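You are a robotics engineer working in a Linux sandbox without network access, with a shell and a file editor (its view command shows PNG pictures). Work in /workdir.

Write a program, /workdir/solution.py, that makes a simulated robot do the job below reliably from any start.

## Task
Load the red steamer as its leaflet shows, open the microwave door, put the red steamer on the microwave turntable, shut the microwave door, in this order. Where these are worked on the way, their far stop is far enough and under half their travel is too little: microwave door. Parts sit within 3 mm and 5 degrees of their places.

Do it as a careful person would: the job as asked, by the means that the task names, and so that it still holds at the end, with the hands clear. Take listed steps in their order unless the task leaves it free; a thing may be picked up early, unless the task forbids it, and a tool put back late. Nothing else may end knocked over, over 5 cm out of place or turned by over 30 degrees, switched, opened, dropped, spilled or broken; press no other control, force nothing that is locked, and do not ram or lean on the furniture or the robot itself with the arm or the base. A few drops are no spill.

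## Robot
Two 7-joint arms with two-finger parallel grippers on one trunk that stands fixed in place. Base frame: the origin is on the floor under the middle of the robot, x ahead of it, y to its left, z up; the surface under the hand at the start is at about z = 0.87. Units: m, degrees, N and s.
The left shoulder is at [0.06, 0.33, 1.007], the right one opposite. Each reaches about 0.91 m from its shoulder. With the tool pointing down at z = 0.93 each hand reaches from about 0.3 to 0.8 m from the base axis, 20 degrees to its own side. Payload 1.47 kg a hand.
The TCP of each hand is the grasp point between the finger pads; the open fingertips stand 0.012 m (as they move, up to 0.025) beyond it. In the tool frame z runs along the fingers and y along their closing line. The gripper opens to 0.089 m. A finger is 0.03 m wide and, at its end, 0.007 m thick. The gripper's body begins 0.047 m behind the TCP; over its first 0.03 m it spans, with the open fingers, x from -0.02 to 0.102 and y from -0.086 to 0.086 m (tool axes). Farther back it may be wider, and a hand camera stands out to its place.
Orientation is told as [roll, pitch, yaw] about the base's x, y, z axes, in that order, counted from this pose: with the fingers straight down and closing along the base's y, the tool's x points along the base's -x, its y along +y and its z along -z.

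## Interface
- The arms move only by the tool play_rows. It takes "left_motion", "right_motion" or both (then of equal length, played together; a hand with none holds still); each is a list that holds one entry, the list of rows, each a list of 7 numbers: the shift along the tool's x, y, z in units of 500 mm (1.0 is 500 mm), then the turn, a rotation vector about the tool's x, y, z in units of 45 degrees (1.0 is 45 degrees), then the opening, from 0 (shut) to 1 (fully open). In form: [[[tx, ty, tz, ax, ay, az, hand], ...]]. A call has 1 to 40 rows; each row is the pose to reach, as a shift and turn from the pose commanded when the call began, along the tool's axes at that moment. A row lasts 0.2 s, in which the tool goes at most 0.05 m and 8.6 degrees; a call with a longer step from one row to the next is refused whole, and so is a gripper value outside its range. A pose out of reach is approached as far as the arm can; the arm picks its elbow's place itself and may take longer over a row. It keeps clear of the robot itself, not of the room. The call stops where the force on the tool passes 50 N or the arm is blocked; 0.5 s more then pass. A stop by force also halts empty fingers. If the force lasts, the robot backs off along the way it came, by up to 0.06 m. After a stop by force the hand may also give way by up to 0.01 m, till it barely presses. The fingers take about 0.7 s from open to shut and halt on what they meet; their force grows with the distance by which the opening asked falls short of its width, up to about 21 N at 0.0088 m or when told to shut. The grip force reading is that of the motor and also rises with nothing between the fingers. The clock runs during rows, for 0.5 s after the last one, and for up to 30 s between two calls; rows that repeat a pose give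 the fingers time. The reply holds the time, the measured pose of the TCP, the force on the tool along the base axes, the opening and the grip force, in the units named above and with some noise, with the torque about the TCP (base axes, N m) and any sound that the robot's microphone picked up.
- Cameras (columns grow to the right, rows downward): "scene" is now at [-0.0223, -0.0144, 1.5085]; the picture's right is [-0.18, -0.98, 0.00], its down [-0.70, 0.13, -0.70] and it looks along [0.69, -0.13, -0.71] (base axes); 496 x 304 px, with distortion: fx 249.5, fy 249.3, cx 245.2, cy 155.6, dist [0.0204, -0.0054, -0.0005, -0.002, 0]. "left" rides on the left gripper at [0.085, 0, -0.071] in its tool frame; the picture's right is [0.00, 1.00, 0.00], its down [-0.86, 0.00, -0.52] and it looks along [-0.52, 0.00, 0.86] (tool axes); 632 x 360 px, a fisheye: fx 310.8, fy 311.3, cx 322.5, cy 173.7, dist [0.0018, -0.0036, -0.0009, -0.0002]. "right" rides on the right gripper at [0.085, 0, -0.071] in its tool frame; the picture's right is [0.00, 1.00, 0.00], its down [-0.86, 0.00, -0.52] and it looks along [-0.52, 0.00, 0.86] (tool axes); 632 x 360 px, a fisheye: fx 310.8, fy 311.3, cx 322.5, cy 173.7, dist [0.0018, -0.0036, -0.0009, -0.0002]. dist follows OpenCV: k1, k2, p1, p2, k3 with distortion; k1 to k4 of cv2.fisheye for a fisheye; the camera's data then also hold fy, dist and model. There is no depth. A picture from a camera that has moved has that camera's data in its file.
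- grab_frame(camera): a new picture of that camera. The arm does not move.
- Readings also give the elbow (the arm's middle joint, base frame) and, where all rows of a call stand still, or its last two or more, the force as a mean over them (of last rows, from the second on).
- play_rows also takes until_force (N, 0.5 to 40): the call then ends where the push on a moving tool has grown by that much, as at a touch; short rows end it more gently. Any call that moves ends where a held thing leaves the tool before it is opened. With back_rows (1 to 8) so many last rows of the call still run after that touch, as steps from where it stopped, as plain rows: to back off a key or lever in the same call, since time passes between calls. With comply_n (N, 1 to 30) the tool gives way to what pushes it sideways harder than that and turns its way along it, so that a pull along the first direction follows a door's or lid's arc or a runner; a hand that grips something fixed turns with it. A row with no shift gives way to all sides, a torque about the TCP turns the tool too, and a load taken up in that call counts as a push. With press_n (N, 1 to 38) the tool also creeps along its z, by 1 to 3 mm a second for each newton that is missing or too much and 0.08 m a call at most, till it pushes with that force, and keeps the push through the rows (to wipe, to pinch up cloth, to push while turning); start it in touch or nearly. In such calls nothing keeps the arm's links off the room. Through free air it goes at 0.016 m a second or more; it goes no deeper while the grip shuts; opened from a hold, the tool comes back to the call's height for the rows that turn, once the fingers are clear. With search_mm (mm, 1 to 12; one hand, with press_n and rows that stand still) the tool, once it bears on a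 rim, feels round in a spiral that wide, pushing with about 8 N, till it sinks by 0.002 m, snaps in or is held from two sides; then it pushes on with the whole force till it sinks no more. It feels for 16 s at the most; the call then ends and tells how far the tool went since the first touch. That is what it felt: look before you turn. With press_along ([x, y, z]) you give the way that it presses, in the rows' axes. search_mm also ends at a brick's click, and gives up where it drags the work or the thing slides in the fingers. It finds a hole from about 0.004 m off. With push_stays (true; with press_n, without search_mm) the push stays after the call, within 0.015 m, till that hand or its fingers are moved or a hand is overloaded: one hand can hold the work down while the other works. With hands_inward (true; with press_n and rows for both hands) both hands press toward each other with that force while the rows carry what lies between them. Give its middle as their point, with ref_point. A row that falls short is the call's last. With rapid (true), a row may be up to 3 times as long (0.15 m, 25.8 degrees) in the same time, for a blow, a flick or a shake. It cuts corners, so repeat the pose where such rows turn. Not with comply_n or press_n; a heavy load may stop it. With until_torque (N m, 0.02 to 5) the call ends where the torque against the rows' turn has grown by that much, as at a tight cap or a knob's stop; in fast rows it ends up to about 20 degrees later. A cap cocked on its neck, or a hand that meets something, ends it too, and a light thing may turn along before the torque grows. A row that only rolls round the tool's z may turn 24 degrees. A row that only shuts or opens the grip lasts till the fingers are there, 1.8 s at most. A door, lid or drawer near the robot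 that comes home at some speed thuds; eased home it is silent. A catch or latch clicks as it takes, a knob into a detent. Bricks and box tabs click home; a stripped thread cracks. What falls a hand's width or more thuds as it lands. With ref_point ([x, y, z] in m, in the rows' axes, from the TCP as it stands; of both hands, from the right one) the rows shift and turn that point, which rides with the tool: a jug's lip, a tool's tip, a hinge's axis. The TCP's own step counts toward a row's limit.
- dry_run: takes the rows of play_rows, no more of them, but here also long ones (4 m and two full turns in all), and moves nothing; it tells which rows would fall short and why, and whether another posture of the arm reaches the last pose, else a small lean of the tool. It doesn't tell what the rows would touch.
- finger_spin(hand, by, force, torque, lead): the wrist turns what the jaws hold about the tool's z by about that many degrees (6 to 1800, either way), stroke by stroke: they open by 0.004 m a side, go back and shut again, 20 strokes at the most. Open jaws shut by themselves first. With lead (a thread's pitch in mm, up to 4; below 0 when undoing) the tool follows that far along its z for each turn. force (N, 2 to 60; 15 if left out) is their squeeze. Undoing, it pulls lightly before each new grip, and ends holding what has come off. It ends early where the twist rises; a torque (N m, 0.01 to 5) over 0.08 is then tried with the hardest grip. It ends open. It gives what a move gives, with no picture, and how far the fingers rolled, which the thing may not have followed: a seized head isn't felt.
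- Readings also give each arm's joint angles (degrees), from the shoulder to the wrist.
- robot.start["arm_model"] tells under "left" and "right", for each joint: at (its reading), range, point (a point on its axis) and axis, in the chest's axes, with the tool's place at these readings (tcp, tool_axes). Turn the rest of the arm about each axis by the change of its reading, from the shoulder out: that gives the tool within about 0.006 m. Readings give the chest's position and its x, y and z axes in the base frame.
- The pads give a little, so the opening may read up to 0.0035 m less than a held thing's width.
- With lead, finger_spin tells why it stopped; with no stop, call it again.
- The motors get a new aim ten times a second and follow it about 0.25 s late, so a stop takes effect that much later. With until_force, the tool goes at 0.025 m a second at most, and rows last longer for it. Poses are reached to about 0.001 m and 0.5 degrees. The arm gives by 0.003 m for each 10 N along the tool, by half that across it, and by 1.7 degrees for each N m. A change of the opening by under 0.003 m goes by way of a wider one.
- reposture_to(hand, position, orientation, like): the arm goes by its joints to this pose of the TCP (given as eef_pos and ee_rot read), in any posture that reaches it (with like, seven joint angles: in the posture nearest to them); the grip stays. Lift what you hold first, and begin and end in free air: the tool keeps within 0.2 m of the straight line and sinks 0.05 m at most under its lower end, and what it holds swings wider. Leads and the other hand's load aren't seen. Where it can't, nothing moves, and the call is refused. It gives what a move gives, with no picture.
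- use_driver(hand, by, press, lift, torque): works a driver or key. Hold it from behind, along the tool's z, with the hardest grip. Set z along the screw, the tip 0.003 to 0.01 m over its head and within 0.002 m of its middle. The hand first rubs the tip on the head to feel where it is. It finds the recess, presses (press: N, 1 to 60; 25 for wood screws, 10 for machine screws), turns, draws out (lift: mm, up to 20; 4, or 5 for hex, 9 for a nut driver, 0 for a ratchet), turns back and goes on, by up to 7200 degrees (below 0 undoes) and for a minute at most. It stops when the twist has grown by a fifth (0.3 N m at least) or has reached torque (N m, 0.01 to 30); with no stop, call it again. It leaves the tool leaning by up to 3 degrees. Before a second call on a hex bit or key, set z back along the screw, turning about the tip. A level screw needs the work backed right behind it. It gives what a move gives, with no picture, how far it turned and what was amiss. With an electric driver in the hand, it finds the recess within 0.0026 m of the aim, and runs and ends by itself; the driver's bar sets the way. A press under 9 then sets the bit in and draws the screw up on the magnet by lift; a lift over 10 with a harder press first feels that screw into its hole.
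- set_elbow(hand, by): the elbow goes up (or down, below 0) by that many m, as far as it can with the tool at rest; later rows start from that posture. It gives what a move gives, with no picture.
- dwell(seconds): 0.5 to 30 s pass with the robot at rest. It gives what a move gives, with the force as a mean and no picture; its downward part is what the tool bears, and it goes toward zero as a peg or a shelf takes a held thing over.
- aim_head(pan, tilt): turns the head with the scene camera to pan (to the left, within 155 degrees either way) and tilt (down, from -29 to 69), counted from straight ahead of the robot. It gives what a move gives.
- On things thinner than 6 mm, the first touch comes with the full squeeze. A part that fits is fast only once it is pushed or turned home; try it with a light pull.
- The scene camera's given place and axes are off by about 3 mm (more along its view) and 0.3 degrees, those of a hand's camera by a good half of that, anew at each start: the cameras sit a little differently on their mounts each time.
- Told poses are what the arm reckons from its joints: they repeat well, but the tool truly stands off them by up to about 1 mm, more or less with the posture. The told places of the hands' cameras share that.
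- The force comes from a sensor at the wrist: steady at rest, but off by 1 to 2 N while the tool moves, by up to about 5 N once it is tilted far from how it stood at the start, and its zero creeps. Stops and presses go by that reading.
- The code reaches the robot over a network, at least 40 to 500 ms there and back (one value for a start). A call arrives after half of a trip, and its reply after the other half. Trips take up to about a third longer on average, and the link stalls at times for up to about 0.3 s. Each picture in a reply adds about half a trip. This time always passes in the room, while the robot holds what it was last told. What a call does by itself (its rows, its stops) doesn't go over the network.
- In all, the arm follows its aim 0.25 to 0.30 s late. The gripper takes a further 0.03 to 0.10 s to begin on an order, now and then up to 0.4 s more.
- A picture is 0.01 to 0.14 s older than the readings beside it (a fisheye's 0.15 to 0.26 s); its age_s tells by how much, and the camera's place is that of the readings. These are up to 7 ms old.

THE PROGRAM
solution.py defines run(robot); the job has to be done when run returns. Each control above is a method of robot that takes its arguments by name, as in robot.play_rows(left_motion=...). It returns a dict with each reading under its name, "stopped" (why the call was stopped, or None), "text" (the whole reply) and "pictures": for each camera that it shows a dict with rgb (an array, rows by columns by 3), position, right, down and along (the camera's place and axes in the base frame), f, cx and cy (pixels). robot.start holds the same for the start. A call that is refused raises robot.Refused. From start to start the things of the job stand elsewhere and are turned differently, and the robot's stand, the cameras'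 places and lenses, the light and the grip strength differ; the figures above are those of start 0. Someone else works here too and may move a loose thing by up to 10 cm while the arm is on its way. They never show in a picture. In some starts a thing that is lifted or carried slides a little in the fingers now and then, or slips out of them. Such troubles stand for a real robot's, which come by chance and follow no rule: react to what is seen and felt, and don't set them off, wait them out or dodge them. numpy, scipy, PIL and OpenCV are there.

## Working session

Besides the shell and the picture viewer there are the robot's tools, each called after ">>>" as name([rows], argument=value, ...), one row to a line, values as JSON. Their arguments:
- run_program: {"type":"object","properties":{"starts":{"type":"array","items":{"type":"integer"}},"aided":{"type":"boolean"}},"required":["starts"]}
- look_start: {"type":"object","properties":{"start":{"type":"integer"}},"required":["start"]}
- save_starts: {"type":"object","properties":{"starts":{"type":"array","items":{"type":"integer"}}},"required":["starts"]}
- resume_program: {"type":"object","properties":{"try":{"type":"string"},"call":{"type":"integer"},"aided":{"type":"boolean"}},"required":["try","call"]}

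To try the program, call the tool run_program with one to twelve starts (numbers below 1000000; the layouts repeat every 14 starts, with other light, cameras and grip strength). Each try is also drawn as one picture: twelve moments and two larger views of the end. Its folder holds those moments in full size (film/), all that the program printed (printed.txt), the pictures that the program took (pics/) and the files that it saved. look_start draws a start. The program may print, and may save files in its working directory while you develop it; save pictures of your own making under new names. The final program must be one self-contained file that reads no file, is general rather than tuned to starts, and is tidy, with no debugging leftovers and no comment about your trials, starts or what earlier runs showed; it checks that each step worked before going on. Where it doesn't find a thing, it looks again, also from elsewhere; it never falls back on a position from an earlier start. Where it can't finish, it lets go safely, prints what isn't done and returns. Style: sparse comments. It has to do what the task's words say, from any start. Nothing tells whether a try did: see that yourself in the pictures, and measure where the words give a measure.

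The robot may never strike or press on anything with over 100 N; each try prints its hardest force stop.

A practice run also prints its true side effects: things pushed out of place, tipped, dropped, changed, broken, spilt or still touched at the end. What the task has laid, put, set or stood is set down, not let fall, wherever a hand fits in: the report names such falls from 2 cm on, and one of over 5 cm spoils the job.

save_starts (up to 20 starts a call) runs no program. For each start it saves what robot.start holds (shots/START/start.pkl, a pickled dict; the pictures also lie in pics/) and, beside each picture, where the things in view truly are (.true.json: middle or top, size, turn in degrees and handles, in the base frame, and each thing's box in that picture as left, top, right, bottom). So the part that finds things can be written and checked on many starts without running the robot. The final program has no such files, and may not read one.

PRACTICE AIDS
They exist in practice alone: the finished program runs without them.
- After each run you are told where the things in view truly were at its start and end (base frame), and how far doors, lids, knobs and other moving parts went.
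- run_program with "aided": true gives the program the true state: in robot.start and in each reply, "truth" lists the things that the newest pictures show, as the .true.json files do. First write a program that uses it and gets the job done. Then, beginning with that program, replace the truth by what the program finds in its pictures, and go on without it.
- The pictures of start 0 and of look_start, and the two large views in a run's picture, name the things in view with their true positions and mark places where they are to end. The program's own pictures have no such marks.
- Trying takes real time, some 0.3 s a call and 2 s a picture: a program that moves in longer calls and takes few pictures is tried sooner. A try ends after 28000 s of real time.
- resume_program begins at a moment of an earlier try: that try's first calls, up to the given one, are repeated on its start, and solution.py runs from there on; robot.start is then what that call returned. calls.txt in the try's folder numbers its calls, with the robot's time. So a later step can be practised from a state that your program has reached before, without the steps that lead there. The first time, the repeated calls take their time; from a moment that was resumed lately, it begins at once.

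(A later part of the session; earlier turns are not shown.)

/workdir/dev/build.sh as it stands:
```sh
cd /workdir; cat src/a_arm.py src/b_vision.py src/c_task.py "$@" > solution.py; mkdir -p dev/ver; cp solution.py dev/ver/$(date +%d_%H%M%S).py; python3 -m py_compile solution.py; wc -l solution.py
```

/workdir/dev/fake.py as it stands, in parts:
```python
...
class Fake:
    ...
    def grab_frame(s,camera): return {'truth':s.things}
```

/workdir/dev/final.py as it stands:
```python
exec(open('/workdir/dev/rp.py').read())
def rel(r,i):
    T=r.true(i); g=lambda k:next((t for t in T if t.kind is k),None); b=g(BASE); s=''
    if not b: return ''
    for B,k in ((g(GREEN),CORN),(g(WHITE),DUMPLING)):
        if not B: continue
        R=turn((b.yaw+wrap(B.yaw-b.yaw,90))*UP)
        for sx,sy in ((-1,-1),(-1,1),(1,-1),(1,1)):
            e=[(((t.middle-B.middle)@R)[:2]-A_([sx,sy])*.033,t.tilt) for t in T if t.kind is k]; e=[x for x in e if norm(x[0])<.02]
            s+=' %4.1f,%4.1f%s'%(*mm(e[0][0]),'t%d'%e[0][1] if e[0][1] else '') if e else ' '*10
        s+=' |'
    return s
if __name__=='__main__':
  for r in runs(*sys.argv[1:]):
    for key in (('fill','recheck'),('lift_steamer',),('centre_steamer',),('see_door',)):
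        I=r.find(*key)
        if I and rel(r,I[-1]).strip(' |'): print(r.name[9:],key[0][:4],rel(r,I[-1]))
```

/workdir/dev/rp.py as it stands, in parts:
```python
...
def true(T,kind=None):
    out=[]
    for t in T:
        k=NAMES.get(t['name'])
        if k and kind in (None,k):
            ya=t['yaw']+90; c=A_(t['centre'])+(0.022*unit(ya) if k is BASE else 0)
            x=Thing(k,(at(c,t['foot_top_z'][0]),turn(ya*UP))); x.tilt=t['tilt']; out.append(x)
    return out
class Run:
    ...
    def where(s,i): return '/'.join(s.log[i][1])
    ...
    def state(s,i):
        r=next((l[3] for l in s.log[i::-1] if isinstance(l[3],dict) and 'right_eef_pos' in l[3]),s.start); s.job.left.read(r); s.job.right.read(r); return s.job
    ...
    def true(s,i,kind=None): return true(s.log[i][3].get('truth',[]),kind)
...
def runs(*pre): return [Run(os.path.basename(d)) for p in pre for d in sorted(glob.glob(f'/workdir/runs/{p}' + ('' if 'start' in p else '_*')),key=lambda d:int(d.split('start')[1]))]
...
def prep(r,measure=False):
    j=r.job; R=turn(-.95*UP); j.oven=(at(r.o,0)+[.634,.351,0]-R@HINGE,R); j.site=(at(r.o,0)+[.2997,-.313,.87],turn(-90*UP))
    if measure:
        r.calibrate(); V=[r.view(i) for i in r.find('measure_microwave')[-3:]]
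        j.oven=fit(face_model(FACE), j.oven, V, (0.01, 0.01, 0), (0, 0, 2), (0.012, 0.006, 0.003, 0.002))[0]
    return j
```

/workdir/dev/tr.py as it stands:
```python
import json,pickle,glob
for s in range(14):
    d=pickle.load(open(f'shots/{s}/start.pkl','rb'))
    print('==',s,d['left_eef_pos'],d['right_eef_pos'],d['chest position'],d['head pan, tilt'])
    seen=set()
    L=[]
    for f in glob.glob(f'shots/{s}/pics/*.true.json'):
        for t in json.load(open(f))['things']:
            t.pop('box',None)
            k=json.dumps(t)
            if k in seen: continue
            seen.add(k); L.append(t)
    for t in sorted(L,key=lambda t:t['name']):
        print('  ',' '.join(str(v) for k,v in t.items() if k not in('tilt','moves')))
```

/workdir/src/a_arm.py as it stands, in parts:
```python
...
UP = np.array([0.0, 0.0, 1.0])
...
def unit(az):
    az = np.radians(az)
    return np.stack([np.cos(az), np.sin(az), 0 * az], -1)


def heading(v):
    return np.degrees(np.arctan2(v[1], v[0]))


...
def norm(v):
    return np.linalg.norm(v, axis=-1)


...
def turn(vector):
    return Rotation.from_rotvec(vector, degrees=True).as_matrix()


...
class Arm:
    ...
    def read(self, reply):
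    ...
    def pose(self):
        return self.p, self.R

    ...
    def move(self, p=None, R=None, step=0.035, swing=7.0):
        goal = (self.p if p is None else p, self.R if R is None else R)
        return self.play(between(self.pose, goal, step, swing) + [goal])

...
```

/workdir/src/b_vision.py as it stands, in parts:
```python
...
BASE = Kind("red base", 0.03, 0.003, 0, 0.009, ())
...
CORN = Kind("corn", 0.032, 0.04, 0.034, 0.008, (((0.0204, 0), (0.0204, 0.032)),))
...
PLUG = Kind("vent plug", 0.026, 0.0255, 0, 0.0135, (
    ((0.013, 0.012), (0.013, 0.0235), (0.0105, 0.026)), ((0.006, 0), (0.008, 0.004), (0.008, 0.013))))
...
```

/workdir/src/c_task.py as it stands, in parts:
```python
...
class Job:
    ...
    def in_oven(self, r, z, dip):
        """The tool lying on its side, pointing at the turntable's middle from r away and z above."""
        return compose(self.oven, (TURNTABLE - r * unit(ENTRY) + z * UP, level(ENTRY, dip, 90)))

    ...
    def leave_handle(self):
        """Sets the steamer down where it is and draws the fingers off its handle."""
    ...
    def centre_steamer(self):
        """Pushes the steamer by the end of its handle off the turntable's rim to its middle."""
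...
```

```bash
cd /workdir; export OMP_NUM_THREADS=1; cat > /tmp/a.py <<'E'
__name__='x'; exec(open('/workdir/dev/final.py').read())
r=Run('030_start116')
I=[i for i in range(len(r.log)) if 'carry_in' in r.where(i) or 'centre_st' in r.where(i)]
for i in I:
    n,w,k,x=r.log[i]
    print(i,'/'.join(w[-3:-1]),x.get('right_eef_pos'),x.get('right_width'),x.get('right_force'),'truth' in x,*[l for l in x['text'].split('\n') if 'heard' in l])
E
python3 /tmp/a.py
```

```text
456 look/travel [0.2613, -0.3145, 1.0852] 0.0885 [0.1, 0.1, 0.5] True
457 recheck/look None None None True
458 lift_steamer/grip [0.2614, -0.3144, 1.0848] 0.0503 [0.1, 0.1, 0.5] True
459 lift_steamer/grip [0.2614, -0.3144, 1.0848] 0.0503 [0.3, 0.0, 0.1] True
460 lift_steamer/travel [0.2545, -0.3071, 1.0847] 0.0503 [0.2, -0.5, 0.2] True
461 lift_steamer/travel [0.2988, -0.1447, 1.007] 0.0503 [0.2, 0.0, 0.4] True
462 settle/move [0.298, -0.1459, 0.8863] 0.0503 [0.6, 0.4, 0.4] True
463 settle/move [0.2986, -0.1447, 0.8876] 0.0503 [0.6, -0.2, 0.2] True
464 lift_steamer/touch [0.2967, -0.2155, 0.8867] 0.0503 [0.5, 0.1, 0.3] True
465 lift_steamer/grip [0.2969, -0.2151, 0.8874] 0.0207 [0.3, 0.2, 2.7] True
466 lift_steamer/grip [0.2969, -0.2151, 0.8874] 0.0207 [0.4, 0.3, 2.9] True
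467 lift_steamer/move [0.2974, -0.2147, 0.9059] 0.0211 [0.5, 0.0, -7.2] True
468 carry_in/move [0.2968, -0.2159, 0.9931] 0.0211 [0.4, -0.1, -7.2] True
469 carry_in/move [0.443, 0.0696, 0.9928] 0.0211 [-0.2, 0.1, -7.9] True
470 carry_in/move [0.56, 0.0983, 0.9952] 0.0211 [0.2, -0.1, -7.1] True
471 carry_in/move [0.6428, 0.1184, 0.9935] 0.0211 [0.0, -0.3, -7.2] True
472 leave_handle/touch [0.6424, 0.1189, 0.9822] 0.0211 [0.5, 0.2, -3.2] True
473 leave_handle/touch [0.6423, 0.1189, 0.9817] 0.0211 [0.3, -0.1, -0.3] True
474 leave_handle/grip [0.6425, 0.1191, 0.9827] 0.0246 [0.4, -0.3, 2.7] True
475 leave_handle/grip [0.6425, 0.119, 0.9802] 0.0324 [0.3, 0.1, 0.3] True
476 leave_handle/move [0.5888, 0.1054, 0.9841] 0.0324 [0.0, 0.0, 0.5] True
477 centre_steamer/grip [0.5889, 0.1055, 0.9841] 0.0 [-0.2, 0.0, 0.2] True
478 centre_steamer/grip [0.5889, 0.1054, 0.9841] 0.0 [0.0, -0.2, 0.6] True
479 centre_steamer/move [0.5926, 0.106, 0.9887] 0.0 [0.4, -0.2, 0.3] True
480 centre_steamer/move [0.6278, 0.1162, 0.9866] 0.0 [0.4, 0.2, 0.3] True
481 centre_steamer/move [0.6424, 0.1192, 0.983] 0.0 [-1.8, -0.5, 2.6] True
482 centre_steamer/move [0.653, 0.1214, 0.976] 0.0 [0.4, 0.0, 0.6] True
483 centre_steamer/move [0.6573, 0.1228, 0.9775] 0.0 [-2.1, -1.0, 0.4] True
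484 centre_steamer/move [0.6344, 0.1175, 0.9931] 0.0 [0.2, 0.2, 0.2] True
485 centre_steamer/move [0.5543, 0.0974, 1.0038] 0.0 [0.5, -0.3, -0.1] True
486 centre_steamer/move [0.4686, 0.0752, 1.0036] 0.0 [0.6, -0.1, 0.2] True
487 attempt/centre_steamer None None None True
```

```bash
cd /workdir; export OMP_NUM_THREADS=1; cat > dev/carry.py <<'E'
__name__='x'; exec(open('/workdir/dev/final.py').read())
for r in runs(*sys.argv[1:]):
  I=[i for i in range(len(r.log)) if 'carry_in' in r.where(i) or 'centre_st' in r.where(i)]
  for i in I[8:]:
    n,w,k,x=r.log[i]; b=r.true(i,BASE)
    c=[t for t in x['truth'] if t['name']=='red steamer']
    print(i,'/'.join(w[-3:-1])[-14:].ljust(14),c and (c[0]['centre'],c[0]['tilt']),rel(r,i))
E
python3 dev/carry.py 030_start116 030_start123
```

```text
464 _steamer/touch ([0.296, -0.291, 0.885], 0)  -0.4, 0.4 -0.6, 0.4 -0.4,-0.4           | -1.4,-0.6 -0.6,-0.6 -0.4,-1.4  0.5,-1.4 |
465 t_steamer/grip ([0.296, -0.291, 0.885], 0)  -0.4, 0.4 -0.6, 0.4 -1.4,-0.5           | -1.4,-0.6 -0.6,-0.6 -0.4,-1.4  0.5,-1.4 |
466 t_steamer/grip ([0.296, -0.291, 0.885], 0)  -0.4, 0.4 -0.6, 0.4 -1.4,-0.5           | -1.4,-0.6 -0.6,-0.6 -0.4,-1.4  0.5,-1.4 |
467 t_steamer/move ([0.297, -0.291, 0.902], 1)   0.6, 0.4t1 -0.6,-0.6t1 -0.4,-0.4t1           | -0.4,-0.6t1 -0.6,-0.6t1  0.6,-1.4t1  0.5,-1.4t1 |
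468 carry_in/move  ([0.296, -0.292, 0.99], 1)  -0.4, 0.4t1 -0.6, 0.4t1 -0.4,-0.4t1           | -1.4,-0.6t1 -0.6,-0.6t1 -0.4,-1.4t1 -0.5,-1.4t1 |
469 carry_in/move  ([0.517, 0.089, 0.99], 1)  -0.9, 0.2t1 -1.0, 0.2t1 -1.2,-0.7t1           | -1.2,-0.7t1 -1.2,-0.8t1 -0.2,-0.9t1 -0.3,-1.0t1 |
470 carry_in/move  ([0.634, 0.117, 0.994], 0)   0.0,-0.0 -0.0,-0.0 -0.2,-0.9           | -0.6,-1.3 -0.6,-0.6  1.3,-0.6  0.1,-0.6 |
471 carry_in/move  ([0.716, 0.138, 0.985], 5)   1.0,-0.2t5 -0.0,-0.0t5 -0.2,-0.9t5           | -1.2,-0.7t5 -0.2,-1.0t5 -0.2,-0.9t5 -0.3,-1.0t5 |
472 e_handle/touch ([0.716, 0.138, 0.974], 5)   0.0,-0.0t5 -0.0,-0.0t5  0.0, 0.0t5           | -1.2,-0.7t5 -0.2,-1.0t5  0.7,-1.2t5  0.7,-1.2t5 |
473 e_handle/touch ([0.716, 0.138, 0.974], 4)   0.0,-0.0t4 -0.0,-0.0t4 -1.0, 0.3t4           | -1.2,-0.7t4 -0.2,-1.0t4 -0.5,-1.9t4 -0.3,-1.0t4 |
474 ve_handle/grip ([0.717, 0.139, 0.973], 6)   1.0,-0.2t6 -0.0,-0.0t6  0.0, 0.0t6           |  4.4, 1.0t6  3.1, 0.2t6  1.0,-0.2t6  1.9,-0.5t6 |
475 ve_handle/grip ([0.717, 0.139, 0.973], 6)   1.2, 0.7t6  1.0,-0.3t6  0.0, 0.0t6           |  4.4, 1.0t6  3.1, 0.2t6  1.0,-0.2t6  1.9,-0.5t6 |
476 ve_handle/move ([0.717, 0.139, 0.973], 6)   1.2, 0.7t6  1.0,-0.3t6  0.0, 0.0t6           |  4.4, 1.0t6  3.1, 0.2t6  1.0,-0.2t6  1.9,-0.5t6 |
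477 e_steamer/grip ([0.717, 0.139, 0.973], 6)   1.2, 0.7t6  1.0,-0.3t6  0.0, 0.0t6           |  4.4, 1.0t6  3.1, 0.2t6  1.0,-0.2t6  1.9,-0.5t6 |
478 e_steamer/grip ([0.717, 0.139, 0.973], 6)   1.2, 0.7t6  1.0,-0.3t6  0.0, 0.0t6           |  4.4, 1.0t6  3.1, 0.2t6  1.0,-0.2t6  1.9,-0.5t6 |
479 e_steamer/move ([0.717, 0.139, 0.973], 6)   1.2, 0.7t6  1.0,-0.3t6  0.0, 0.0t6           |  4.4, 1.0t6  3.1, 0.2t6  1.0,-0.2t6  1.9,-0.5t6 |
480 e_steamer/move ([0.75, 0.148, 0.966], 2)   0.6, 1.0t2  0.1,-0.4t2 -1.0, 0.6t2           |  3.6, 0.4t2  3.2,-0.1t2  0.9, 0.2t2  1.5,-0.5t2 |
481 e_steamer/move ([0.754, 0.15, 0.966], 2)   0.6, 1.0t2  0.1,-0.4t2 -1.0, 0.6t2           |  3.6, 0.4t2  3.2,-0.1t2  0.9, 0.2t2  0.5,-0.3t2 |
482 e_steamer/move ([0.769, 0.154, 0.963], 0)   0.6, 1.0  1.0,-0.6 -0.3,-0.5           |  3.6, 0.4  3.2,-0.1  0.7,-0.7  1.5,-0.5 |
483 e_steamer/move ([0.769, 0.154, 0.963], 0)   0.6, 1.0  0.3, 0.5 -1.2,-0.3           |  3.6, 0.4  3.2,-0.1  0.7,-0.7  1.5,-0.5 |
484 e_steamer/move ([0.769, 0.154, 0.963], 0)   0.6, 1.0  0.3, 0.5 -1.2,-0.3           |  3.6, 0.4  4.2,-0.3  0.7,-0.7  1.5,-0.5 |
485 e_steamer/move ([0.769, 0.154, 0.963], 0)   0.6, 1.0  0.3, 0.5 -1.2,-0.3           |  3.6, 0.4  4.2,-0.3  0.7,-0.7  1.5,-0.5 |
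486 e_steamer/move ([0.769, 0.154, 0.963], 0)   0.6, 1.0  0.3, 0.5 -1.2,-0.3           |  3.6, 0.4  4.2,-0.3  0.7,-0.7  1.5,-0.5 |
487 centre_steamer ([0.769, 0.154, 0.963], 0)   0.6, 1.0  0.3, 0.5 -1.2,-0.3           |  3.6, 0.4  4.2,-0.3  0.7,-0.7  1.5,-0.5 |
527 _steamer/touch ([0.297, -0.291, 0.885], 0)            -1.0, 0.0 -0.0, 0.0  1.0,-1.0 |  1.0, 0.0 -1.0, 0.0 -0.0, 0.0 -0.0, 1.0 |
528 t_steamer/grip ([0.297, -0.291, 0.885], 0)            -1.0, 0.0 -0.0, 0.0  1.0,-1.0 |  1.0, 0.0 -1.0, 0.0 -0.0, 0.0 -0.0, 1.0 |
529 t_steamer/grip ([0.297, -0.291, 0.885], 0)            -1.0, 0.0 -0.0, 0.0  1.0,-1.0 |  1.0, 0.0 -1.0, 0.0 -0.0, 0.0 -0.0, 1.0 |
530 t_steamer/move ([0.297, -0.29, 0.902], 1)            -1.0, 0.0t1 -1.0, 1.0t1 -0.0, 0.0t1 |  2.0, 0.0t1 -1.0, 0.0t1 -0.0, 0.0t1 -0.0, 0.0t1 |
531 carry_in/move  ([0.297, -0.291, 0.989], 1)            -1.0, 0.0t1 -1.0, 0.0t1 -0.0,-1.0t1 |  1.0, 0.0t1 -1.0, 0.0t1 -1.0,-1.0t1 -0.0, 0.0t1 |
532 carry_in/move  ([0.514, 0.09, 0.989], 1)            -1.0, 0.2t1 -1.0, 0.3t1 -0.0, 0.0t1 |  1.0,-0.2t1 -1.2,-0.8t1  0.0, 0.0t1 -0.0, 0.0t1 |
533 carry_in/move  ([0.632, 0.114, 0.992], 0)            -1.0, 0.2 -1.0, 0.3  0.7,-1.2 |  1.2, 0.7 -1.0, 0.2  0.0, 0.0  0.9,-0.2 |
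534 carry_in/move  ([0.714, 0.137, 0.984], 5)            -1.0, 0.2t5 -1.0, 0.3t5 -0.0, 0.0t5 |  2.0,-0.5t5 -0.0,-0.0t5  0.0, 0.0t5  0.9,-0.2t5 |
535 e_handle/touch ([0.714, 0.137, 0.974], 4)            -0.7, 1.2t4 -1.0, 0.3t4 -0.0, 0.0t4 |  2.0,-0.5t4 -1.2,-0.8t4 -0.2,-0.9t4 -0.0, 0.0t4 |
536 e_handle/touch ([0.714, 0.137, 0.974], 4)            -0.0,-0.0t4  0.0, 0.0t4  0.9,-0.2t4 |  1.0,-0.2t4 -1.2,-0.8t4 -1.2,-0.7t4 -0.0, 0.0t4 |
537 ve_handle/grip ([0.716, 0.137, 0.973], 6)            -1.0, 0.2t6 -1.0, 0.3t6 -0.0, 0.0t6 |  3.2, 0.2t6  1.9,-0.5t6 -0.2,-0.9t6  0.9,-0.2t6 |
538 ve_handle/grip ([0.716, 0.137, 0.973], 6)            -1.0, 0.2t6 -1.0, 0.3t6 -0.0, 0.0t6 |  3.2, 0.2t7  1.9,-0.5t7 -0.2,-0.9t7  0.9,-0.2t7 |
539 ve_handle/move ([0.716, 0.137, 0.973], 6)            -1.0, 0.2t6 -1.0, 0.3t6 -0.0, 0.0t6 |  3.2, 0.2t7  1.9,-0.5t7 -0.2,-0.9t7  0.9,-0.2t7 |
540 e_steamer/grip ([0.716, 0.137, 0.973], 6)            -1.0, 0.2t6 -1.0, 0.3t6 -0.0, 0.0t6 |  3.2, 0.2t7  1.9,-0.5t7 -0.2,-0.9t7  0.9,-0.2t7 |
541 e_steamer/grip ([0.716, 0.137, 0.973], 6)            -1.0, 0.2t6 -1.0, 0.3t6 -0.0, 0.0t6 |  3.2, 0.2t7  1.9,-0.5t7 -0.2,-0.9t7  0.9,-0.2t7 |
542 e_steamer/move ([0.716, 0.137, 0.973], 6)            -1.0, 0.2t6 -1.0, 0.3t6 -0.0, 0.0t6 |  3.2, 0.2t7  1.9,-0.5t7 -0.2,-0.9t7  0.9,-0.2t7 |
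543 e_steamer/move ([0.748, 0.147, 0.966], 2)            -0.4, 0.4t2  0.6, 0.6t2  0.1,-0.6t2 |  4.0, 0.7t2  2.6,-0.3t2  1.6, 0.4t2  1.3, 0.1t2 |
544 e_steamer/move ([0.753, 0.148, 0.966], 2)            -0.7, 1.2t2 -1.0, 0.3t2  0.9,-0.2t2 |  3.4, 1.2t2  3.1, 0.2t2  1.0,-0.2t2  1.9,-0.5t2 |
545 e_steamer/move ([0.768, 0.153, 0.963], 0)            -0.6,-0.6  0.4,-0.4  1.1,-0.8 |  3.0, 0.9  2.6,-0.3  0.6, 0.6  1.3, 0.1 |
546 e_steamer/move ([0.769, 0.153, 0.963], 0)            -0.4, 0.4 -0.6,-0.1 -0.1,-1.6 |  3.2, 1.9  2.8, 0.7  0.4,-0.4  1.3, 0.1 |
547 e_steamer/move ([0.769, 0.153, 0.963], 0)            -0.4, 0.4 -0.6,-0.1  0.1,-0.6 |  4.2, 1.7  2.8, 0.7  1.6, 0.4  1.3, 0.1 |
548 e_steamer/move ([0.769, 0.153, 0.963], 0)            -0.4, 0.4 -0.6,-0.1  0.1,-0.6 |  4.2, 1.7  2.8, 0.7  1.6, 0.4  1.3, 0.1 |
549 e_steamer/move ([0.769, 0.153, 0.963], 0)            -0.4, 0.4 -0.6,-0.1  0.1,-0.6 |  4.2, 1.7  2.8, 0.7  1.6, 0.4  1.3, 0.1 |
550 centre_steamer ([0.769, 0.153, 0.963], 0)            -0.4, 0.4 -0.6,-0.1  0.1,-0.6 |  4.2, 1.7  2.8, 0.7  1.6, 0.4  1.3, 0.1 |
```

```bash
cd /workdir; export OMP_NUM_THREADS=1; cat > /tmp/a.py <<'E'
exec(open('/workdir/dev/rp.py').read())
for r in runs('030'):
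    j=prep(r,True); I=[i for i in range(len(r.log)) if 'leave_handle' in r.where(i)]; g=[i for i in range(len(r.log)) if 'lift_steamer/touch' in r.where(i)][-1]
    def ft(i):
        x=r.log[i][3]; a=r.state(i).right; return (x['right_force'][2],round(float(A_(x['right_ft_torque'])@unit(heading(a.R[:,2])+90)),2))
    print(r.name,j.oven[0].round(4).tolist(),round(heading(j.oven[1][:,0]),3),I[0],ft(g),[ft(i) for i in range(I[0]-2,I[-1]+1)])
E
python3 /tmp/a.py
```

```text
030_start112 [0.6132, -0.0439, 0.0] -0.805 559 (1.4, 0.2) [(-8.9, 0.56), (-8.5, 0.64), (-4.5, 0.38), (-1.6, 0.25), (2.0, -0.06), (-0.8, -0.11), (-0.8, -0.1)]
030_start113 [0.6139, -0.044, 0.0] -1.024 482 (0.6, 0.12) [(-7.8, 0.72), (-9.0, 0.74), (-3.4, 0.55), (-0.5, 0.33), (2.4, -0.02), (-0.4, -0.03), (-0.3, -0.05)]
030_start114 [0.6147, -0.0442, 0.0] -1.058 477 (-0.3, -0.04) [(-8.1, 0.65), (-8.3, 0.66), (-4.4, 0.52), (-1.3, 0.41), (2.3, 0.02), (-0.5, -0.05), (-0.4, -0.04)]
030_start115 [0.6134, 0.0547, 0.0] -1.073 500 (0.5, 0.05) [(-7.0, 0.78), (-7.1, 0.8), (-3.3, 0.57), (0.1, 0.44), (3.3, 0.09), (0.5, 0.04), (0.8, 0.1)]
030_start116 [0.6153, -0.0477, 0.0] -1.379 472 (0.3, 0.04) [(-7.1, 0.81), (-7.2, 0.84), (-3.2, 0.65), (-0.3, 0.44), (2.7, 0.08), (0.3, 0.07), (0.5, 0.08)]
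030_start117 [0.6133, 0.0556, 0.0] -1.042 469 (-2.2, -0.31) [(-9.3, 0.46), (-9.1, 0.55), (-4.4, 0.28), (-2.0, 0.2), (1.1, -0.14), (-1.5, -0.2), (-1.2, -0.16)]
030_start118 [0.6151, 0.0565, 0.0] -0.933 519 (3.6, 0.56) [(-5.8, 0.98), (-6.1, 1.04), (-1.8, 0.82), (1.5, 0.65), (3.2, 0.25), (1.9, 0.32), (1.4, 0.24)]
030_start120 [0.6145, 0.0598, 0.0] -0.961 505 (0.5, 0.07) [(-7.4, 0.77), (-7.7, 0.74), (-3.4, 0.64), (0.5, 0.43), (3.5, 0.14), (0.5, 0.06), (0.3, 0.05)]
030_start121 [0.6125, -0.145, 0.0] -1.657 508 (-2.0, -0.28) [(-8.6, 0.58), (-8.7, 0.55), (-5.1, 0.35), (-2.2, 0.2), (1.7, -0.1), (-1.1, -0.19), (-0.9, -0.17)]
030_start123 [0.614, -0.046, 0.0] -1.308 535 (-0.1, -0.01) [(-8.3, 0.64), (-8.2, 0.67), (-3.9, 0.46), (-1.4, 0.34), (2.5, -0.0), (-0.2, -0.02), (-0.3, -0.04)]
030_start124 [0.6152, -0.0447, 0.0] -0.822 545 (0.7, 0.05) [(-7.1, 0.85), (-6.8, 0.87), (-3.3, 0.67), (-0.1, 0.44), (3.0, 0.19), (0.7, 0.14), (0.7, 0.14)]
030_start125 [0.6143, 0.0559, 0.0] -1.168 490 (0.1, 0.01) [(-6.7, 0.84), (-6.7, 0.85), (-3.3, 0.6), (0.1, 0.48), (3.9, 0.1), (0.4, 0.01), (0.8, 0.06)]
```

```bash
cd /workdir; cat > dev/e18.py <<'E'


def run(robot):
    j=Job(robot); a=j.right; j.oven=(np.array([0.6153, -0.0477, 0.0]),turn(-1.379*UP)); a.opening=0
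    read=a.read
    def show(x):
        read(x); T=x['truth']; g=lambda n:[t for t in T if t['name']==n]; b=g('red steamer')[0]; w=g('white steamer basket')[0]; R=turn((b['yaw']+90)*UP)
        e=[((np.array(t['centre'])-w['centre'])@R)[:2] for t in g('dumpling')]
        print(a.p[2],a.width,a.force[2],round(np.array(x['right_ft_torque'])@unit(104),2),b['centre'],b['tilt'],[np.round(1000*(v-.033*np.sign(v)),1).tolist() for v in sorted(e,key=lambda v:tuple(np.sign(v)))],a.sounds); a.sounds=''
    a.read=show
    a.move(*j.in_oven(.1545,.045,6.3),step=.006,swing=3); robot.grab_frame(camera='scene')
    j.leave_handle(); j.centre_steamer()
E
sh dev/build.sh dev/e18.py
```

```text
1444 solution.py
```

>>> resume_program(try="030_start116", call=471, aided=true)

```text
start 116: the program ran to its end; ended at 814 s after 18 calls; force stops 0; side effects: none; picture: runs/031_start116/film.png
truly, at the start (base frame, m): red steamer middle [0.297, -0.345, 0.885], turned -88.0 degrees; green steamer basket middle [0.299, -0.535, 0.899], turned -89.0 degrees; corn piece middle [0.724, -0.371, 0.886], turned -103.0 degrees; corn piece middle [0.613, -0.294, 0.89], turned -90.0 degrees; corn piece middle [0.738, -0.226, 0.886], turned 54.0 degrees; corn piece middle [0.493, -0.43, 0.89], turned 78.0 degrees; white steamer basket middle [0.302, -0.705, 0.899], turned -89.0 degrees; dumpling middle [0.553, -0.233, 0.889], turned -90.0 degrees; dumpling middle [0.553, -0.294, 0.889], turned -90.0 degrees; dumpling middle [0.737, -0.459, 0.885], turned 115.0 degrees; dumpling middle [0.553, -0.416, 0.889], turned -90.0 degrees; red steamer lid middle [0.304, -0.875, 0.888], turned -89.0 degrees; white vent plug middle [0.536, -0.341, 0.887], turned -90.0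 degrees; microwave door middle [0.638, 0.154, 1.039], turned to 0.0 degrees (shut 0.0, open 100.0); power level key middle [0.615, -0.08, 1.096], slid to -0.0 (shut 0.0, open 0.001); one key middle [0.615, -0.066, 1.076], slid to -0.0 (shut 0.0, open 0.001)
truly, at the end (base frame, m): red steamer middle [0.77, 0.154, 0.963], turned -78.0 degrees; green steamer basket middle [0.791, 0.159, 0.997], turned 102.0 degrees; corn piece middle [0.765, 0.121, 0.998], turned -46.0 degrees; corn piece middle [0.751, 0.184, 0.998], turned 57.0 degrees; corn piece middle [0.829, 0.134, 0.998], turned 165.0 degrees; white steamer basket middle [0.79, 0.16, 1.041], turned 102.0 degrees; dumpling middle [0.764, 0.121, 1.041], turned -48.0 degrees; dumpling middle [0.816, 0.198, 1.041], turned -77.0 degrees; dumpling middle [0.751, 0.184, 1.041], turned -83.0 degrees; dumpling middle [0.83, 0.134, 1.041], turned 12.0 degrees; red steamer lid middle [0.79, 0.16, 1.074], turned 102.0 degrees; white vent plug middle [0.79, 0.16, 1.089], turned 12.0 degrees; microwave door middle [0.439, 0.379, 1.039], turned to 99.2 degrees (shut 0.0, open 100.0); timer key middle [0.615, -0.066, 1.014], slid to -0.0 (shut 0.0, open 0.001); seven key middle [0.615, -0.066, 1.035], slid to -0.0 (shut 0.0, open 0.001); add thirty seconds key middle [0.615, -0.07, 0.972], slid to -0.0 (shut 0.0, open 0.001)
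truly, parts that move: microwave door turns from 0 (shut) to 100 (open) degrees: 0 at the start, 0 to 99.2 on the way, 99.2 at the end; power level key slides from 0 (shut) to 1 (open) mm: -0 at the start, -0 to -0 on the way, -0 at the end; one key slides from 0 (shut) to 1 (open) mm: -0 at the start, -0 to -0 on the way, -0 at the end; reheat key slides from 0 (shut) to 1 (open) mm: -0 at the start, -0 to -0 on the way, -0 at the end; hot drink key slides from 0 (shut) to 1 (open) mm: -0 at the start, -0 to -0 on the way, -0 at the end; four key slides from 0 (shut) to 1 (open) mm: -0 at the start, -0 to -0 on the way, -0 at the end; eight key slides from 0 (shut) to 1 (open) mm: -0 at the start, -0 to -0 on the way, -0 at the end; seven key slides from 0 (shut) to 1 (open) mm: -0 at the start, -0 to -0 on the way, -0 at the end
0.9925 0.0211 -7.9 0.86 [0.716, 0.134, 0.98] 8 [[-0.9, 0.2], [-0.0, -0.0], [-0.2, -0.9], [0.7, -1.2]] 
0.9837 0.0211 -4.0 0.54 [0.718, 0.135, 0.973] 6 [[-0.9, 0.2], [-0.0, -0.0], [-0.2, -0.9], [-0.3, -1.0]] 
0.9837 0.0211 -1.3 0.35 [0.718, 0.135, 0.973] 6 [[-1.9, 0.5], [-0.0, -0.0], [-0.2, -0.9], [-0.3, -1.0]] 
0.9828 0.0238 0.18 0.04 [0.718, 0.135, 0.973] 6 [[-0.9, 0.2], [-0.0, -0.0], [-0.2, -0.9], [-0.3, -1.0]] 
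0.9828 0.0316 0.38 0.03 [0.718, 0.135, 0.973] 6 [[-0.9, 0.2], [-0.0, -0.0], [-0.2, -0.9], [-0.3, -1.0]] 
0.9892 0.0316 0.4 0.06 [0.718, 0.135, 0.973] 6 [[-0.9, 0.2], [-0.0, -0.0], [-0.2, -0.9], [-0.3, -1.0]] 
0.9885 0.0 0.51 0.11 [0.718, 0.135, 0.973] 6 [[-0.9, 0.2], [-0.0, -0.0], [-0.2, -0.9], [-0.3, -1.0]] 
0.9885 0.0 0.52 0.13 [0.718, 0.135, 0.973] 6 [[-0.9, 0.2], [-0.0, -0.0], [-0.2, -0.9], [-0.3, -1.0]] 
0.9888 0.0 0.0 0.03 [0.718, 0.135, 0.973] 6 [[-0.9, 0.2], [-0.0, -0.0], [-0.2, -0.9], [-0.3, -1.0]] 
0.9875 0.0 0.5 0.08 [0.75, 0.148, 0.966] 2 [[-1.3, -0.1], [-0.6, -0.6], [0.4, -0.4], [0.1, -0.6]] 
0.9827 0.0 3.1 0.01 [0.754, 0.15, 0.966] 2 [[-0.4, -0.4], [-0.6, -0.6], [0.4, -0.4], [0.1, -0.6]] 
0.9761 0.0 0.3 0.04 [0.768, 0.153, 0.963] 0 [[-1.1, 0.8], [0.4, -0.8], [0.4, -0.4], [1.1, -0.8]] 
0.9775 0.0 0.4 0.07 [0.77, 0.154, 0.963] 0 [[-0.5, 0.3], [-0.2, -1.4], [0.7, -0.7], [0.3, -1.2]] 
0.9932 0.0 0.2 0.02 [0.77, 0.154, 0.963] 0 [[-0.5, 0.3], [-0.2, -1.4], [0.7, -0.7], [0.3, -1.2]] 
1.0034 0.0 0.2 0.04 [0.77, 0.154, 0.963] 0 [[-0.5, 0.3], [-0.2, -1.4], [0.7, -0.7], [0.3, -1.2]] 
1.0035 0.0 0.6 0.1 [0.77, 0.154, 0.963] 0 [[-0.5, 0.3], [-0.2, -1.4], [0.7, -0.7], [0.3, -1.2]]
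```

```bash
cd /workdir; export OMP_NUM_THREADS=1; python3 dev/story.py 030 | sed 's/rePTLo/+/g; s/|add_layer/|L/g; s/|centre_steamer/|C/; s/|prepare@0 .Secmg//; s/|place_base/|B/'; cat dev/moves.py; python3 dev/moves.py 021 023 025 026 030; python3 dev/place.py 030
```

```text
030_start112   |B@41 ePTLoe |L@70 ePTLol |fill@101 rePTLTLTLTLTLTLTLTLo+rePTLB++r |L@300 ePTLol |fill@332 ++++r |L@449 ePTLol |add_plug@478 rePTL[snap@501]or |open_door@508 .Ud.D.d |carry_in@543 r. |C@564 . |shut_door@575 .D[click@591].d
030_start113   |B@38 ePTLoe |L@68 ePTLol |fill@98 ++++r |L@213 ePreePTLol |fill@261 ++++r |L@373 ePTLol |add_plug@401 rePTL[snap@424]or |open_door@431 .Ud.D.d |carry_in@466 r. |C@487 . |shut_door@498 .D[click@514].d
030_start114   |B@40 ePTLoe |L@69 ePTLol |fill@100 ++++r |L@216 ePTLol |fill@249 ++++r |L@368 ePTLol |add_plug@396 rePTL[snap@419]or |open_door@426 .Ud.D.d |carry_in@461 r. |C@482 . |shut_door@493 .D[click@509].d
030_start115   |B@40 eePTLoe |L@69 ePTLol |fill@97 ++rePTLB++r |L@248 ePTLol |fill@276 ++++r |L@389 ePTLol |add_plug@418 rePTL[snap@441]or |open_door@448 .U[REFUSED@453]d.D.d |carry_in@485 r. |C@505 . |shut_door@516 .D[click@532].d
030_start116   |B@38 eePTLoe |L@69 ePTLol |fill@98 ++++r |L@218 ePTLol |fill@248 ++++r |L@363 ePTLol |add_plug@391 rePTL[snap@414]or |open_door@421 .Ud.D.d |carry_in@456 r. |C@477 . |shut_door@488 .D[click@504].d
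030_start117   |B@43 eePTLoe |L@72 ePTLol |fill@98 ++++r |L@212 ePTLol |fill@241 ++++r |L@357 ePTLol |add_plug@386 rePTL[snap@410]or |open_door@417 .U[REFUSED@421][REFUSED@422][REFUSED@423][REFUSED@424]d.D.d |carry_in@455 r. |C@474 . |shut_door@485 .D[click@501].d
030_start118   |B@43 eeePTLoe |L@78 ePTLol |fill@109 ++++r |L@228 eePTLol |fill@261 ++reePTLo+r |L@379 ePTLolllPTLol |add_plug@437 rePTL[snap@459]or |open_door@466 .U[REFUSED@471][REFUSED@472]d.D.d |carry_in@504 r. |C@524 . |shut_door@535 .D[click@551].d
030_start120   |B@45 ePTLoe |L@75 ePTLol |fill@106 ++++r |L@221 ePTLol |fill@252 +++rPTLo+r |L@394 ePTLol |add_plug@422 rePTL[snap@446]or |open_door@453 .U[REFUSED@458]d.D.d |carry_in@490 r. |C@510 . |shut_door@521 .D[click@537].d
030_start121   |B@40 eePTLoe |L@72 ePTLol |fill@103 ++++r |L@219 ePTLol |fill@250 +++++r |L@394 ePTLol |add_plug@425 rePTL[snap@447]or |open_door@454 .Ud.D.d |carry_in@491 r. |C@513 . |shut_door@524 .D[click@541].d
030_start123   |B@43 ePTLoe |L@70 ePTLol |fill@100 +rePTLTLTLTLorPTLo+rePreePTLor |L@276 ePTLol |fill@307 ++++r |L@418 ePTLol |add_plug@447 +r.[snap@481] |open_door@484 .Ud.D.d |carry_in@519 r. |C@540 . |shut_door@551 .D[click@567].d
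030_start124   |B@40 ePTLoe |L@70 ePTLB[ the held thing left t@98]eePT[REFUSED@123][REFUSED@124]LoePTLol |fill@169 ++++r |L@283 ePTLol |fill@315 +++reePTLor |L@434 ePTLol |add_plug@463 rePTL[snap@487]or |open_door@494 .Ud.D.d |carry_in@529 r. |C@550 . |shut_door@561 .D[click@577].d
030_start125   |B@42 ePTLoe |L@72 ePTLol |fill@103 ++++r |L@217 ePTLol |fill@248 ++++r |L@369 eP+l |add_plug@410 rePTL[snap@432]or |open_door@439 .U[REFUSED@444]d.D.d |carry_in@475 r. |C@495 . |shut_door@506 .D[click@522].d
exec(open('/workdir/dev/rp.py').read())
for r in runs(*sys.argv[1:]):
    n=int(r.name.split('start')[1])%14; W={}
    for f in glob.glob(f'/workdir/shots/{n}/pics/*.true.json'):
        for t in true(json.load(open(f))['things']): W[t.kind.name,tuple(t.middle.round(3))]=t
    W=list(W.values()); out=[]
    for i in r.pics:
        if 'put' in r.where(i) or 'carry' in r.where(i) or 'shut' in r.where(i): continue
        for t in r.true(i):
            if min(norm(t.middle-w.middle) for w in W if w.kind is t.kind)>.006 and (t.pose[0][2]<.885 and not (t.kind is BASE and norm((t.middle-r.o)[:2]-(.297,-.313))<.006)):
                out.append(f"{i}:{r.log[i][1][-3]} {t.kind.name[:5]} {(t.middle-r.o).round(3).tolist()} tilt{t.tilt}"); W.append(t)
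    print(r.name,*out)
030_start112 166 cor [ 0.2  0.5 -0.2  2.7 -1.6 -0.4 -2.8 -1.5 -0.8  0. ]
030_start113 178 cor [ 0.5  0.2 -0.1 -2.1  1.1  1.5  2.   1.5  1.4  0. ]
030_start114 331 dum [ 0.4 -0.4 -0.1  0.8 -1.8  1.6  0.5 -2.9  1.4  0. ]
030_start118 222 cor [ 0.4  0.3  0.6 -0.  -1.5  1.6  0.1 -0.7  2.1  0. ]
030_start120 334 dum [ 0.1  0.2  0.2  0.5 -2.   4.  -0.7 -1.4  1.4  0. ]
030_start121 128 cor [11.6 -0.1  0.1 -0.5 -1.4  1.   0.5 -1.4  2.   0. ]
030_start121 275 dum [ 0.1 -0.   0.3  1.3 -1.4  1.2 -1.4 -1.4  2.   0. ]
030_start121 330 dum [ 0.4  0.6  0.1  1.1  0.1  2.  -0.1  0.   2.   0. ]
030_start123 171 cor [12.   0.2 -1.6  2.4 -1.  -0.3 -2.6 -0.7 -2.1  0. ]
lean | arm-release xyz | planned foot-seat xyz | final xy | tilt
corn 49 
 [ 2.9  0.1  0.1 -0.1 -0.1  0.1  0.1  0.   0.1  0. ] 
 [5.5 0.3 0.4 1.  0.7 0.8 1.  0.8 0.8 0. ]
dumpling 49 
 [ 0.7  0.1  0.   0.9 -0.4  0.3  0.2 -0.3  0.2  0. ] 
 [2.3 0.2 0.3 0.2 0.9 1.  1.1 0.8 0.7 0. ]Traceback (most recent call last):
  File "/workdir/dev/moves.py", line 2, in <module>
    for r in runs(*sys.argv[1:]):
             ~~~~^^^^^^^^^^^^^^^
  File "<string>", line 49, in runs
  File "<string>", line 19, in __init__
FileNotFoundError: [Errno 2] No such file or directory: '/workdir/runs/023_start1/log.pkl'
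```

```bash
cd /workdir; export OMP_NUM_THREADS=1; python3 dev/moves.py 025 026 030; cat > /tmp/a.py <<'E'
exec(open('/workdir/dev/rp.py').read())
def tr(name,a,b,kind):
    r=Run(name); print(name)
    for i in range(a,b):
        n,w,k,x=r.log[i]
        if isinstance(x,str): print(i,'REF',x); continue
        arm=r.state(i).right; T=r.true(i,kind); t=min(T,key=lambda t:norm(t.middle-arm.p)) if T else None
        if 'settle' in w or ('grip' in w and r.log[i+1][1]==w): continue
        print(i,'/'.join(w[-3:-1]),arm.p.round(3).tolist(),arm.width,arm.force[2],t and (t.pose[0].round(3).tolist(),t.tilt),(x.get('stopped') or '').split(':')[-1][:20])
def B(name,key='put_back'):
    r=Run(name); return next(i for i in range(len(r.log)) if key in r.where(i))
if __name__=='__main__':
  for n,k in (('030_start112',CORN),('030_start115',CORN),('030_start124',PLUG)):
    i=B(n); tr(n,i-13,i+11,k)
E
cp /tmp/a.py dev/tr.py; python3 /tmp/a.py
```

```text
025_start2 272:transfer dumpl [0.786, -0.253, 0.885] tilt0
025_start3
025_start5 266:examine dumpl [0.562, -0.278, 0.889] tilt0
025_start6
025_start8 225:examine dumpl [0.61, -0.412, 0.889] tilt0
025_start11 296:recheck dumpl [0.591, -0.371, 0.889] tilt0 566:recheck lid [0.341, -0.907, 0.878] tilt0
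025_start12 530:recheck lid [0.32, -0.895, 0.878] tilt0
025_start13 93:examine corn [0.765, -0.252, 0.886] tilt0 95:examine corn [0.778, -0.248, 0.886] tilt0 365:recheck dumpl [0.495, -0.255, 0.883] tilt158
026_start98
026_start99
026_start100
026_start101
026_start102 234:transfer white [0.308, -0.635, 0.899] tilt0
026_start104 67:examine red b [0.3, -0.372, 0.885] tilt0
026_start105
026_start107
026_start108
026_start109
026_start110 133:examine vent  [0.504, -0.123, 0.883] tilt0
026_start111
030_start112
030_start113 221:transfer white [0.335, -0.63, 0.899] tilt0
030_start114
030_start115
030_start116
030_start117 52:transfer corn [0.559, -0.401, 0.89] tilt0
030_start118
030_start120
030_start121 364:recheck dumpl [0.501, -0.121, 0.885] tilt0
030_start123 238:transfer corn [0.738, -0.224, 0.886] tilt0
030_start124 107:examine vent  [0.4, -0.294, 0.883] tilt90 138:examine vent  [0.506, -0.122, 0.883] tilt0
030_start125
030_start112
216 pick/grip [0.596, -0.421, 0.905] 0.0397 0.2 ([0.593, -0.423, 0.874], 0) 
217 put/move [0.596, -0.422, 0.975] 0.0397 -0.7 ([0.593, -0.424, 0.944], 0) 
218 put/travel [0.264, -0.344, 1.011] 0.0397 -0.6 ([0.261, -0.346, 0.98], 0) 
219 put/still_there [0.264, -0.344, 1.011] 0.0397 -0.6 ([0.261, -0.346, 0.98], 0) 
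220 put/move [0.264, -0.344, 1.011] 0.0397 -0.8 ([0.261, -0.346, 0.98], 1) 
221 put/move [0.264, -0.344, 0.997] 0.0397 -0.6 ([0.261, -0.346, 0.966], 0) 
224 lower/touch [0.264, -0.344, 0.95] 0.0397 -0.6 ([0.262, -0.346, 0.919], 0) 
225 lower/touch [0.265, -0.344, 0.934] 0.0397 0.4 ([0.262, -0.346, 0.904], 0)  the force on the to
226 lower/touch [0.264, -0.344, 0.934] 0.0397 7.3 ([0.262, -0.346, 0.904], 0) 
227 put/move [0.264, -0.344, 1.0] 0.0397 -0.9 ([0.261, -0.346, 0.969], 0) 
228 put/travel [0.597, -0.422, 0.98] 0.0397 -0.8 ([0.593, -0.424, 0.949], 0) 
229 put/move [0.596, -0.422, 0.98] 0.0397 -0.5 ([0.593, -0.423, 0.949], 1) 
230 put/move [0.596, -0.421, 0.964] 0.0397 -1.0 ([0.593, -0.423, 0.934], 0) 
233 lower/touch [0.596, -0.422, 0.918] 0.0397 -0.7 ([0.593, -0.424, 0.888], 0) 
234 lower/touch [0.596, -0.422, 0.905] 0.0397 0.6 ([0.592, -0.424, 0.874], 1)  the force on the to
235 lower/touch [0.596, -0.422, 0.905] 0.0397 0.6 ([0.593, -0.424, 0.874], 0)  the force on the to
236 let_go/grip [0.596, -0.422, 0.905] 0.0456 -0.16 ([0.593, -0.424, 0.874], 0) 
237 let_go/move [0.595, -0.422, 0.964] 0.0456 -0.3 ([0.593, -0.424, 0.874], 0) 
030_start115
165 pick/grip [0.603, -0.19, 0.904] 0.0392 0.02 ([0.607, -0.187, 0.874], 0) 
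166 put/move [0.603, -0.191, 0.974] 0.0392 -0.7 ([0.607, -0.188, 0.944], 0) 
167 put/travel [0.324, -0.244, 1.011] 0.0392 -1.1 ([0.327, -0.248, 0.98], 0) 
168 put/still_there [0.324, -0.244, 1.011] 0.0392 -1.1 ([0.327, -0.248, 0.98], 0) 
169 put/move [0.325, -0.244, 1.012] 0.0392 -0.9 ([0.328, -0.248, 0.981], 0) 
170 put/move [0.324, -0.244, 0.997] 0.0392 -0.7 ([0.327, -0.248, 0.966], 1) 
173 lower/touch [0.324, -0.244, 0.95] 0.0392 -0.7 ([0.328, -0.247, 0.92], 0) 
174 lower/touch [0.324, -0.244, 0.938] 0.0392 -0.6 ([0.328, -0.247, 0.906], 3)  the force on the to
175 lower/touch [0.325, -0.244, 0.934] 0.0392 5.4 ([0.328, -0.247, 0.904], 1) 
176 put/move [0.324, -0.244, 1.0] 0.0392 -0.7 ([0.328, -0.248, 0.971], 0) 
177 put/travel [0.324, -0.244, 1.011] 0.0392 -0.9 ([0.328, -0.248, 0.981], 0) 
178 put/travel [0.604, -0.19, 0.979] 0.0392 -1.0 ([0.608, -0.188, 0.949], 0) 
179 put/move [0.604, -0.191, 0.98] 0.0392 -0.7 ([0.608, -0.188, 0.95], 0) 
180 put/move [0.603, -0.19, 0.965] 0.0392 -1.0 ([0.607, -0.188, 0.934], 0) 
183 lower/touch [0.604, -0.19, 0.918] 0.0392 -0.9 ([0.608, -0.188, 0.888], 0) 
184 lower/touch [0.604, -0.19, 0.904] 0.0392 0.2 ([0.609, -0.188, 0.874], 0)  the force on the to
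185 lower/touch [0.603, -0.19, 0.904] 0.0392 7.0 ([0.608, -0.188, 0.874], 0) 
186 let_go/grip [0.603, -0.19, 0.904] 0.0465 -0.21 ([0.608, -0.188, 0.874], 0) 
030_start124
83 pick/grip [0.415, -0.332, 0.901] 0.0256 -0.35 ([0.43, -0.336, 0.868], 90) 
84 put/move [0.414, -0.331, 0.971] 0.0256 -0.6 ([0.429, -0.335, 0.937], 90) 
85 put/travel [0.488, -0.132, 0.976] 0.0256 -0.2 ([0.503, -0.123, 0.947], 0) 
86 put/move [0.488, -0.133, 0.976] 0.0256 -0.2 ([0.503, -0.124, 0.947], 0) 
87 put/move [0.488, -0.132, 0.935] 0.0256 -0.1 ([0.504, -0.123, 0.907], 0) 
90 lower/touch [0.488, -0.133, 0.915] 0.0256 -0.1 ([0.503, -0.124, 0.886], 0) 
91 lower/touch [0.488, -0.132, 0.898] 0.0256 0.5 ([0.504, -0.123, 0.87], 0)  the force on the to
92 lower/touch [0.488, -0.132, 0.898] 0.0256 7.1 ([0.503, -0.123, 0.87], 0) 
93 put/move [0.488, -0.132, 0.965] 0.0256 -0.4 ([0.503, -0.124, 0.936], 0) 
94 put/travel [0.415, -0.332, 0.975] 0.0256 -0.5 ([0.43, -0.336, 0.942], 90) 
95 put/move [0.414, -0.332, 0.976] 0.0256 -0.4 ([0.43, -0.336, 0.942], 90) 
96 put/move [0.414, -0.332, 0.936] 0.0256 -0.3 ([0.429, -0.336, 0.902], 90) 
99 lower/touch [0.414, -0.332, 0.915] 0.0 -0.3 ([0.4, -0.294, 0.87], 90) 
100 lower/touch [0.415, -0.332, 0.899] 0.0 0.4 ([0.4, -0.294, 0.87], 90)  the force on the to
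101 lower/touch [0.415, -0.332, 0.899] 0.0 0.4 ([0.4, -0.294, 0.87], 90)  the force on the to
102 let_go/grip [0.415, -0.332, 0.901] 0.032 2.32 ([0.4, -0.294, 0.87], 90) 
103 let_go/move [0.384, -0.327, 0.951] 0.032 -0.2 ([0.4, -0.294, 0.87], 90) 
```

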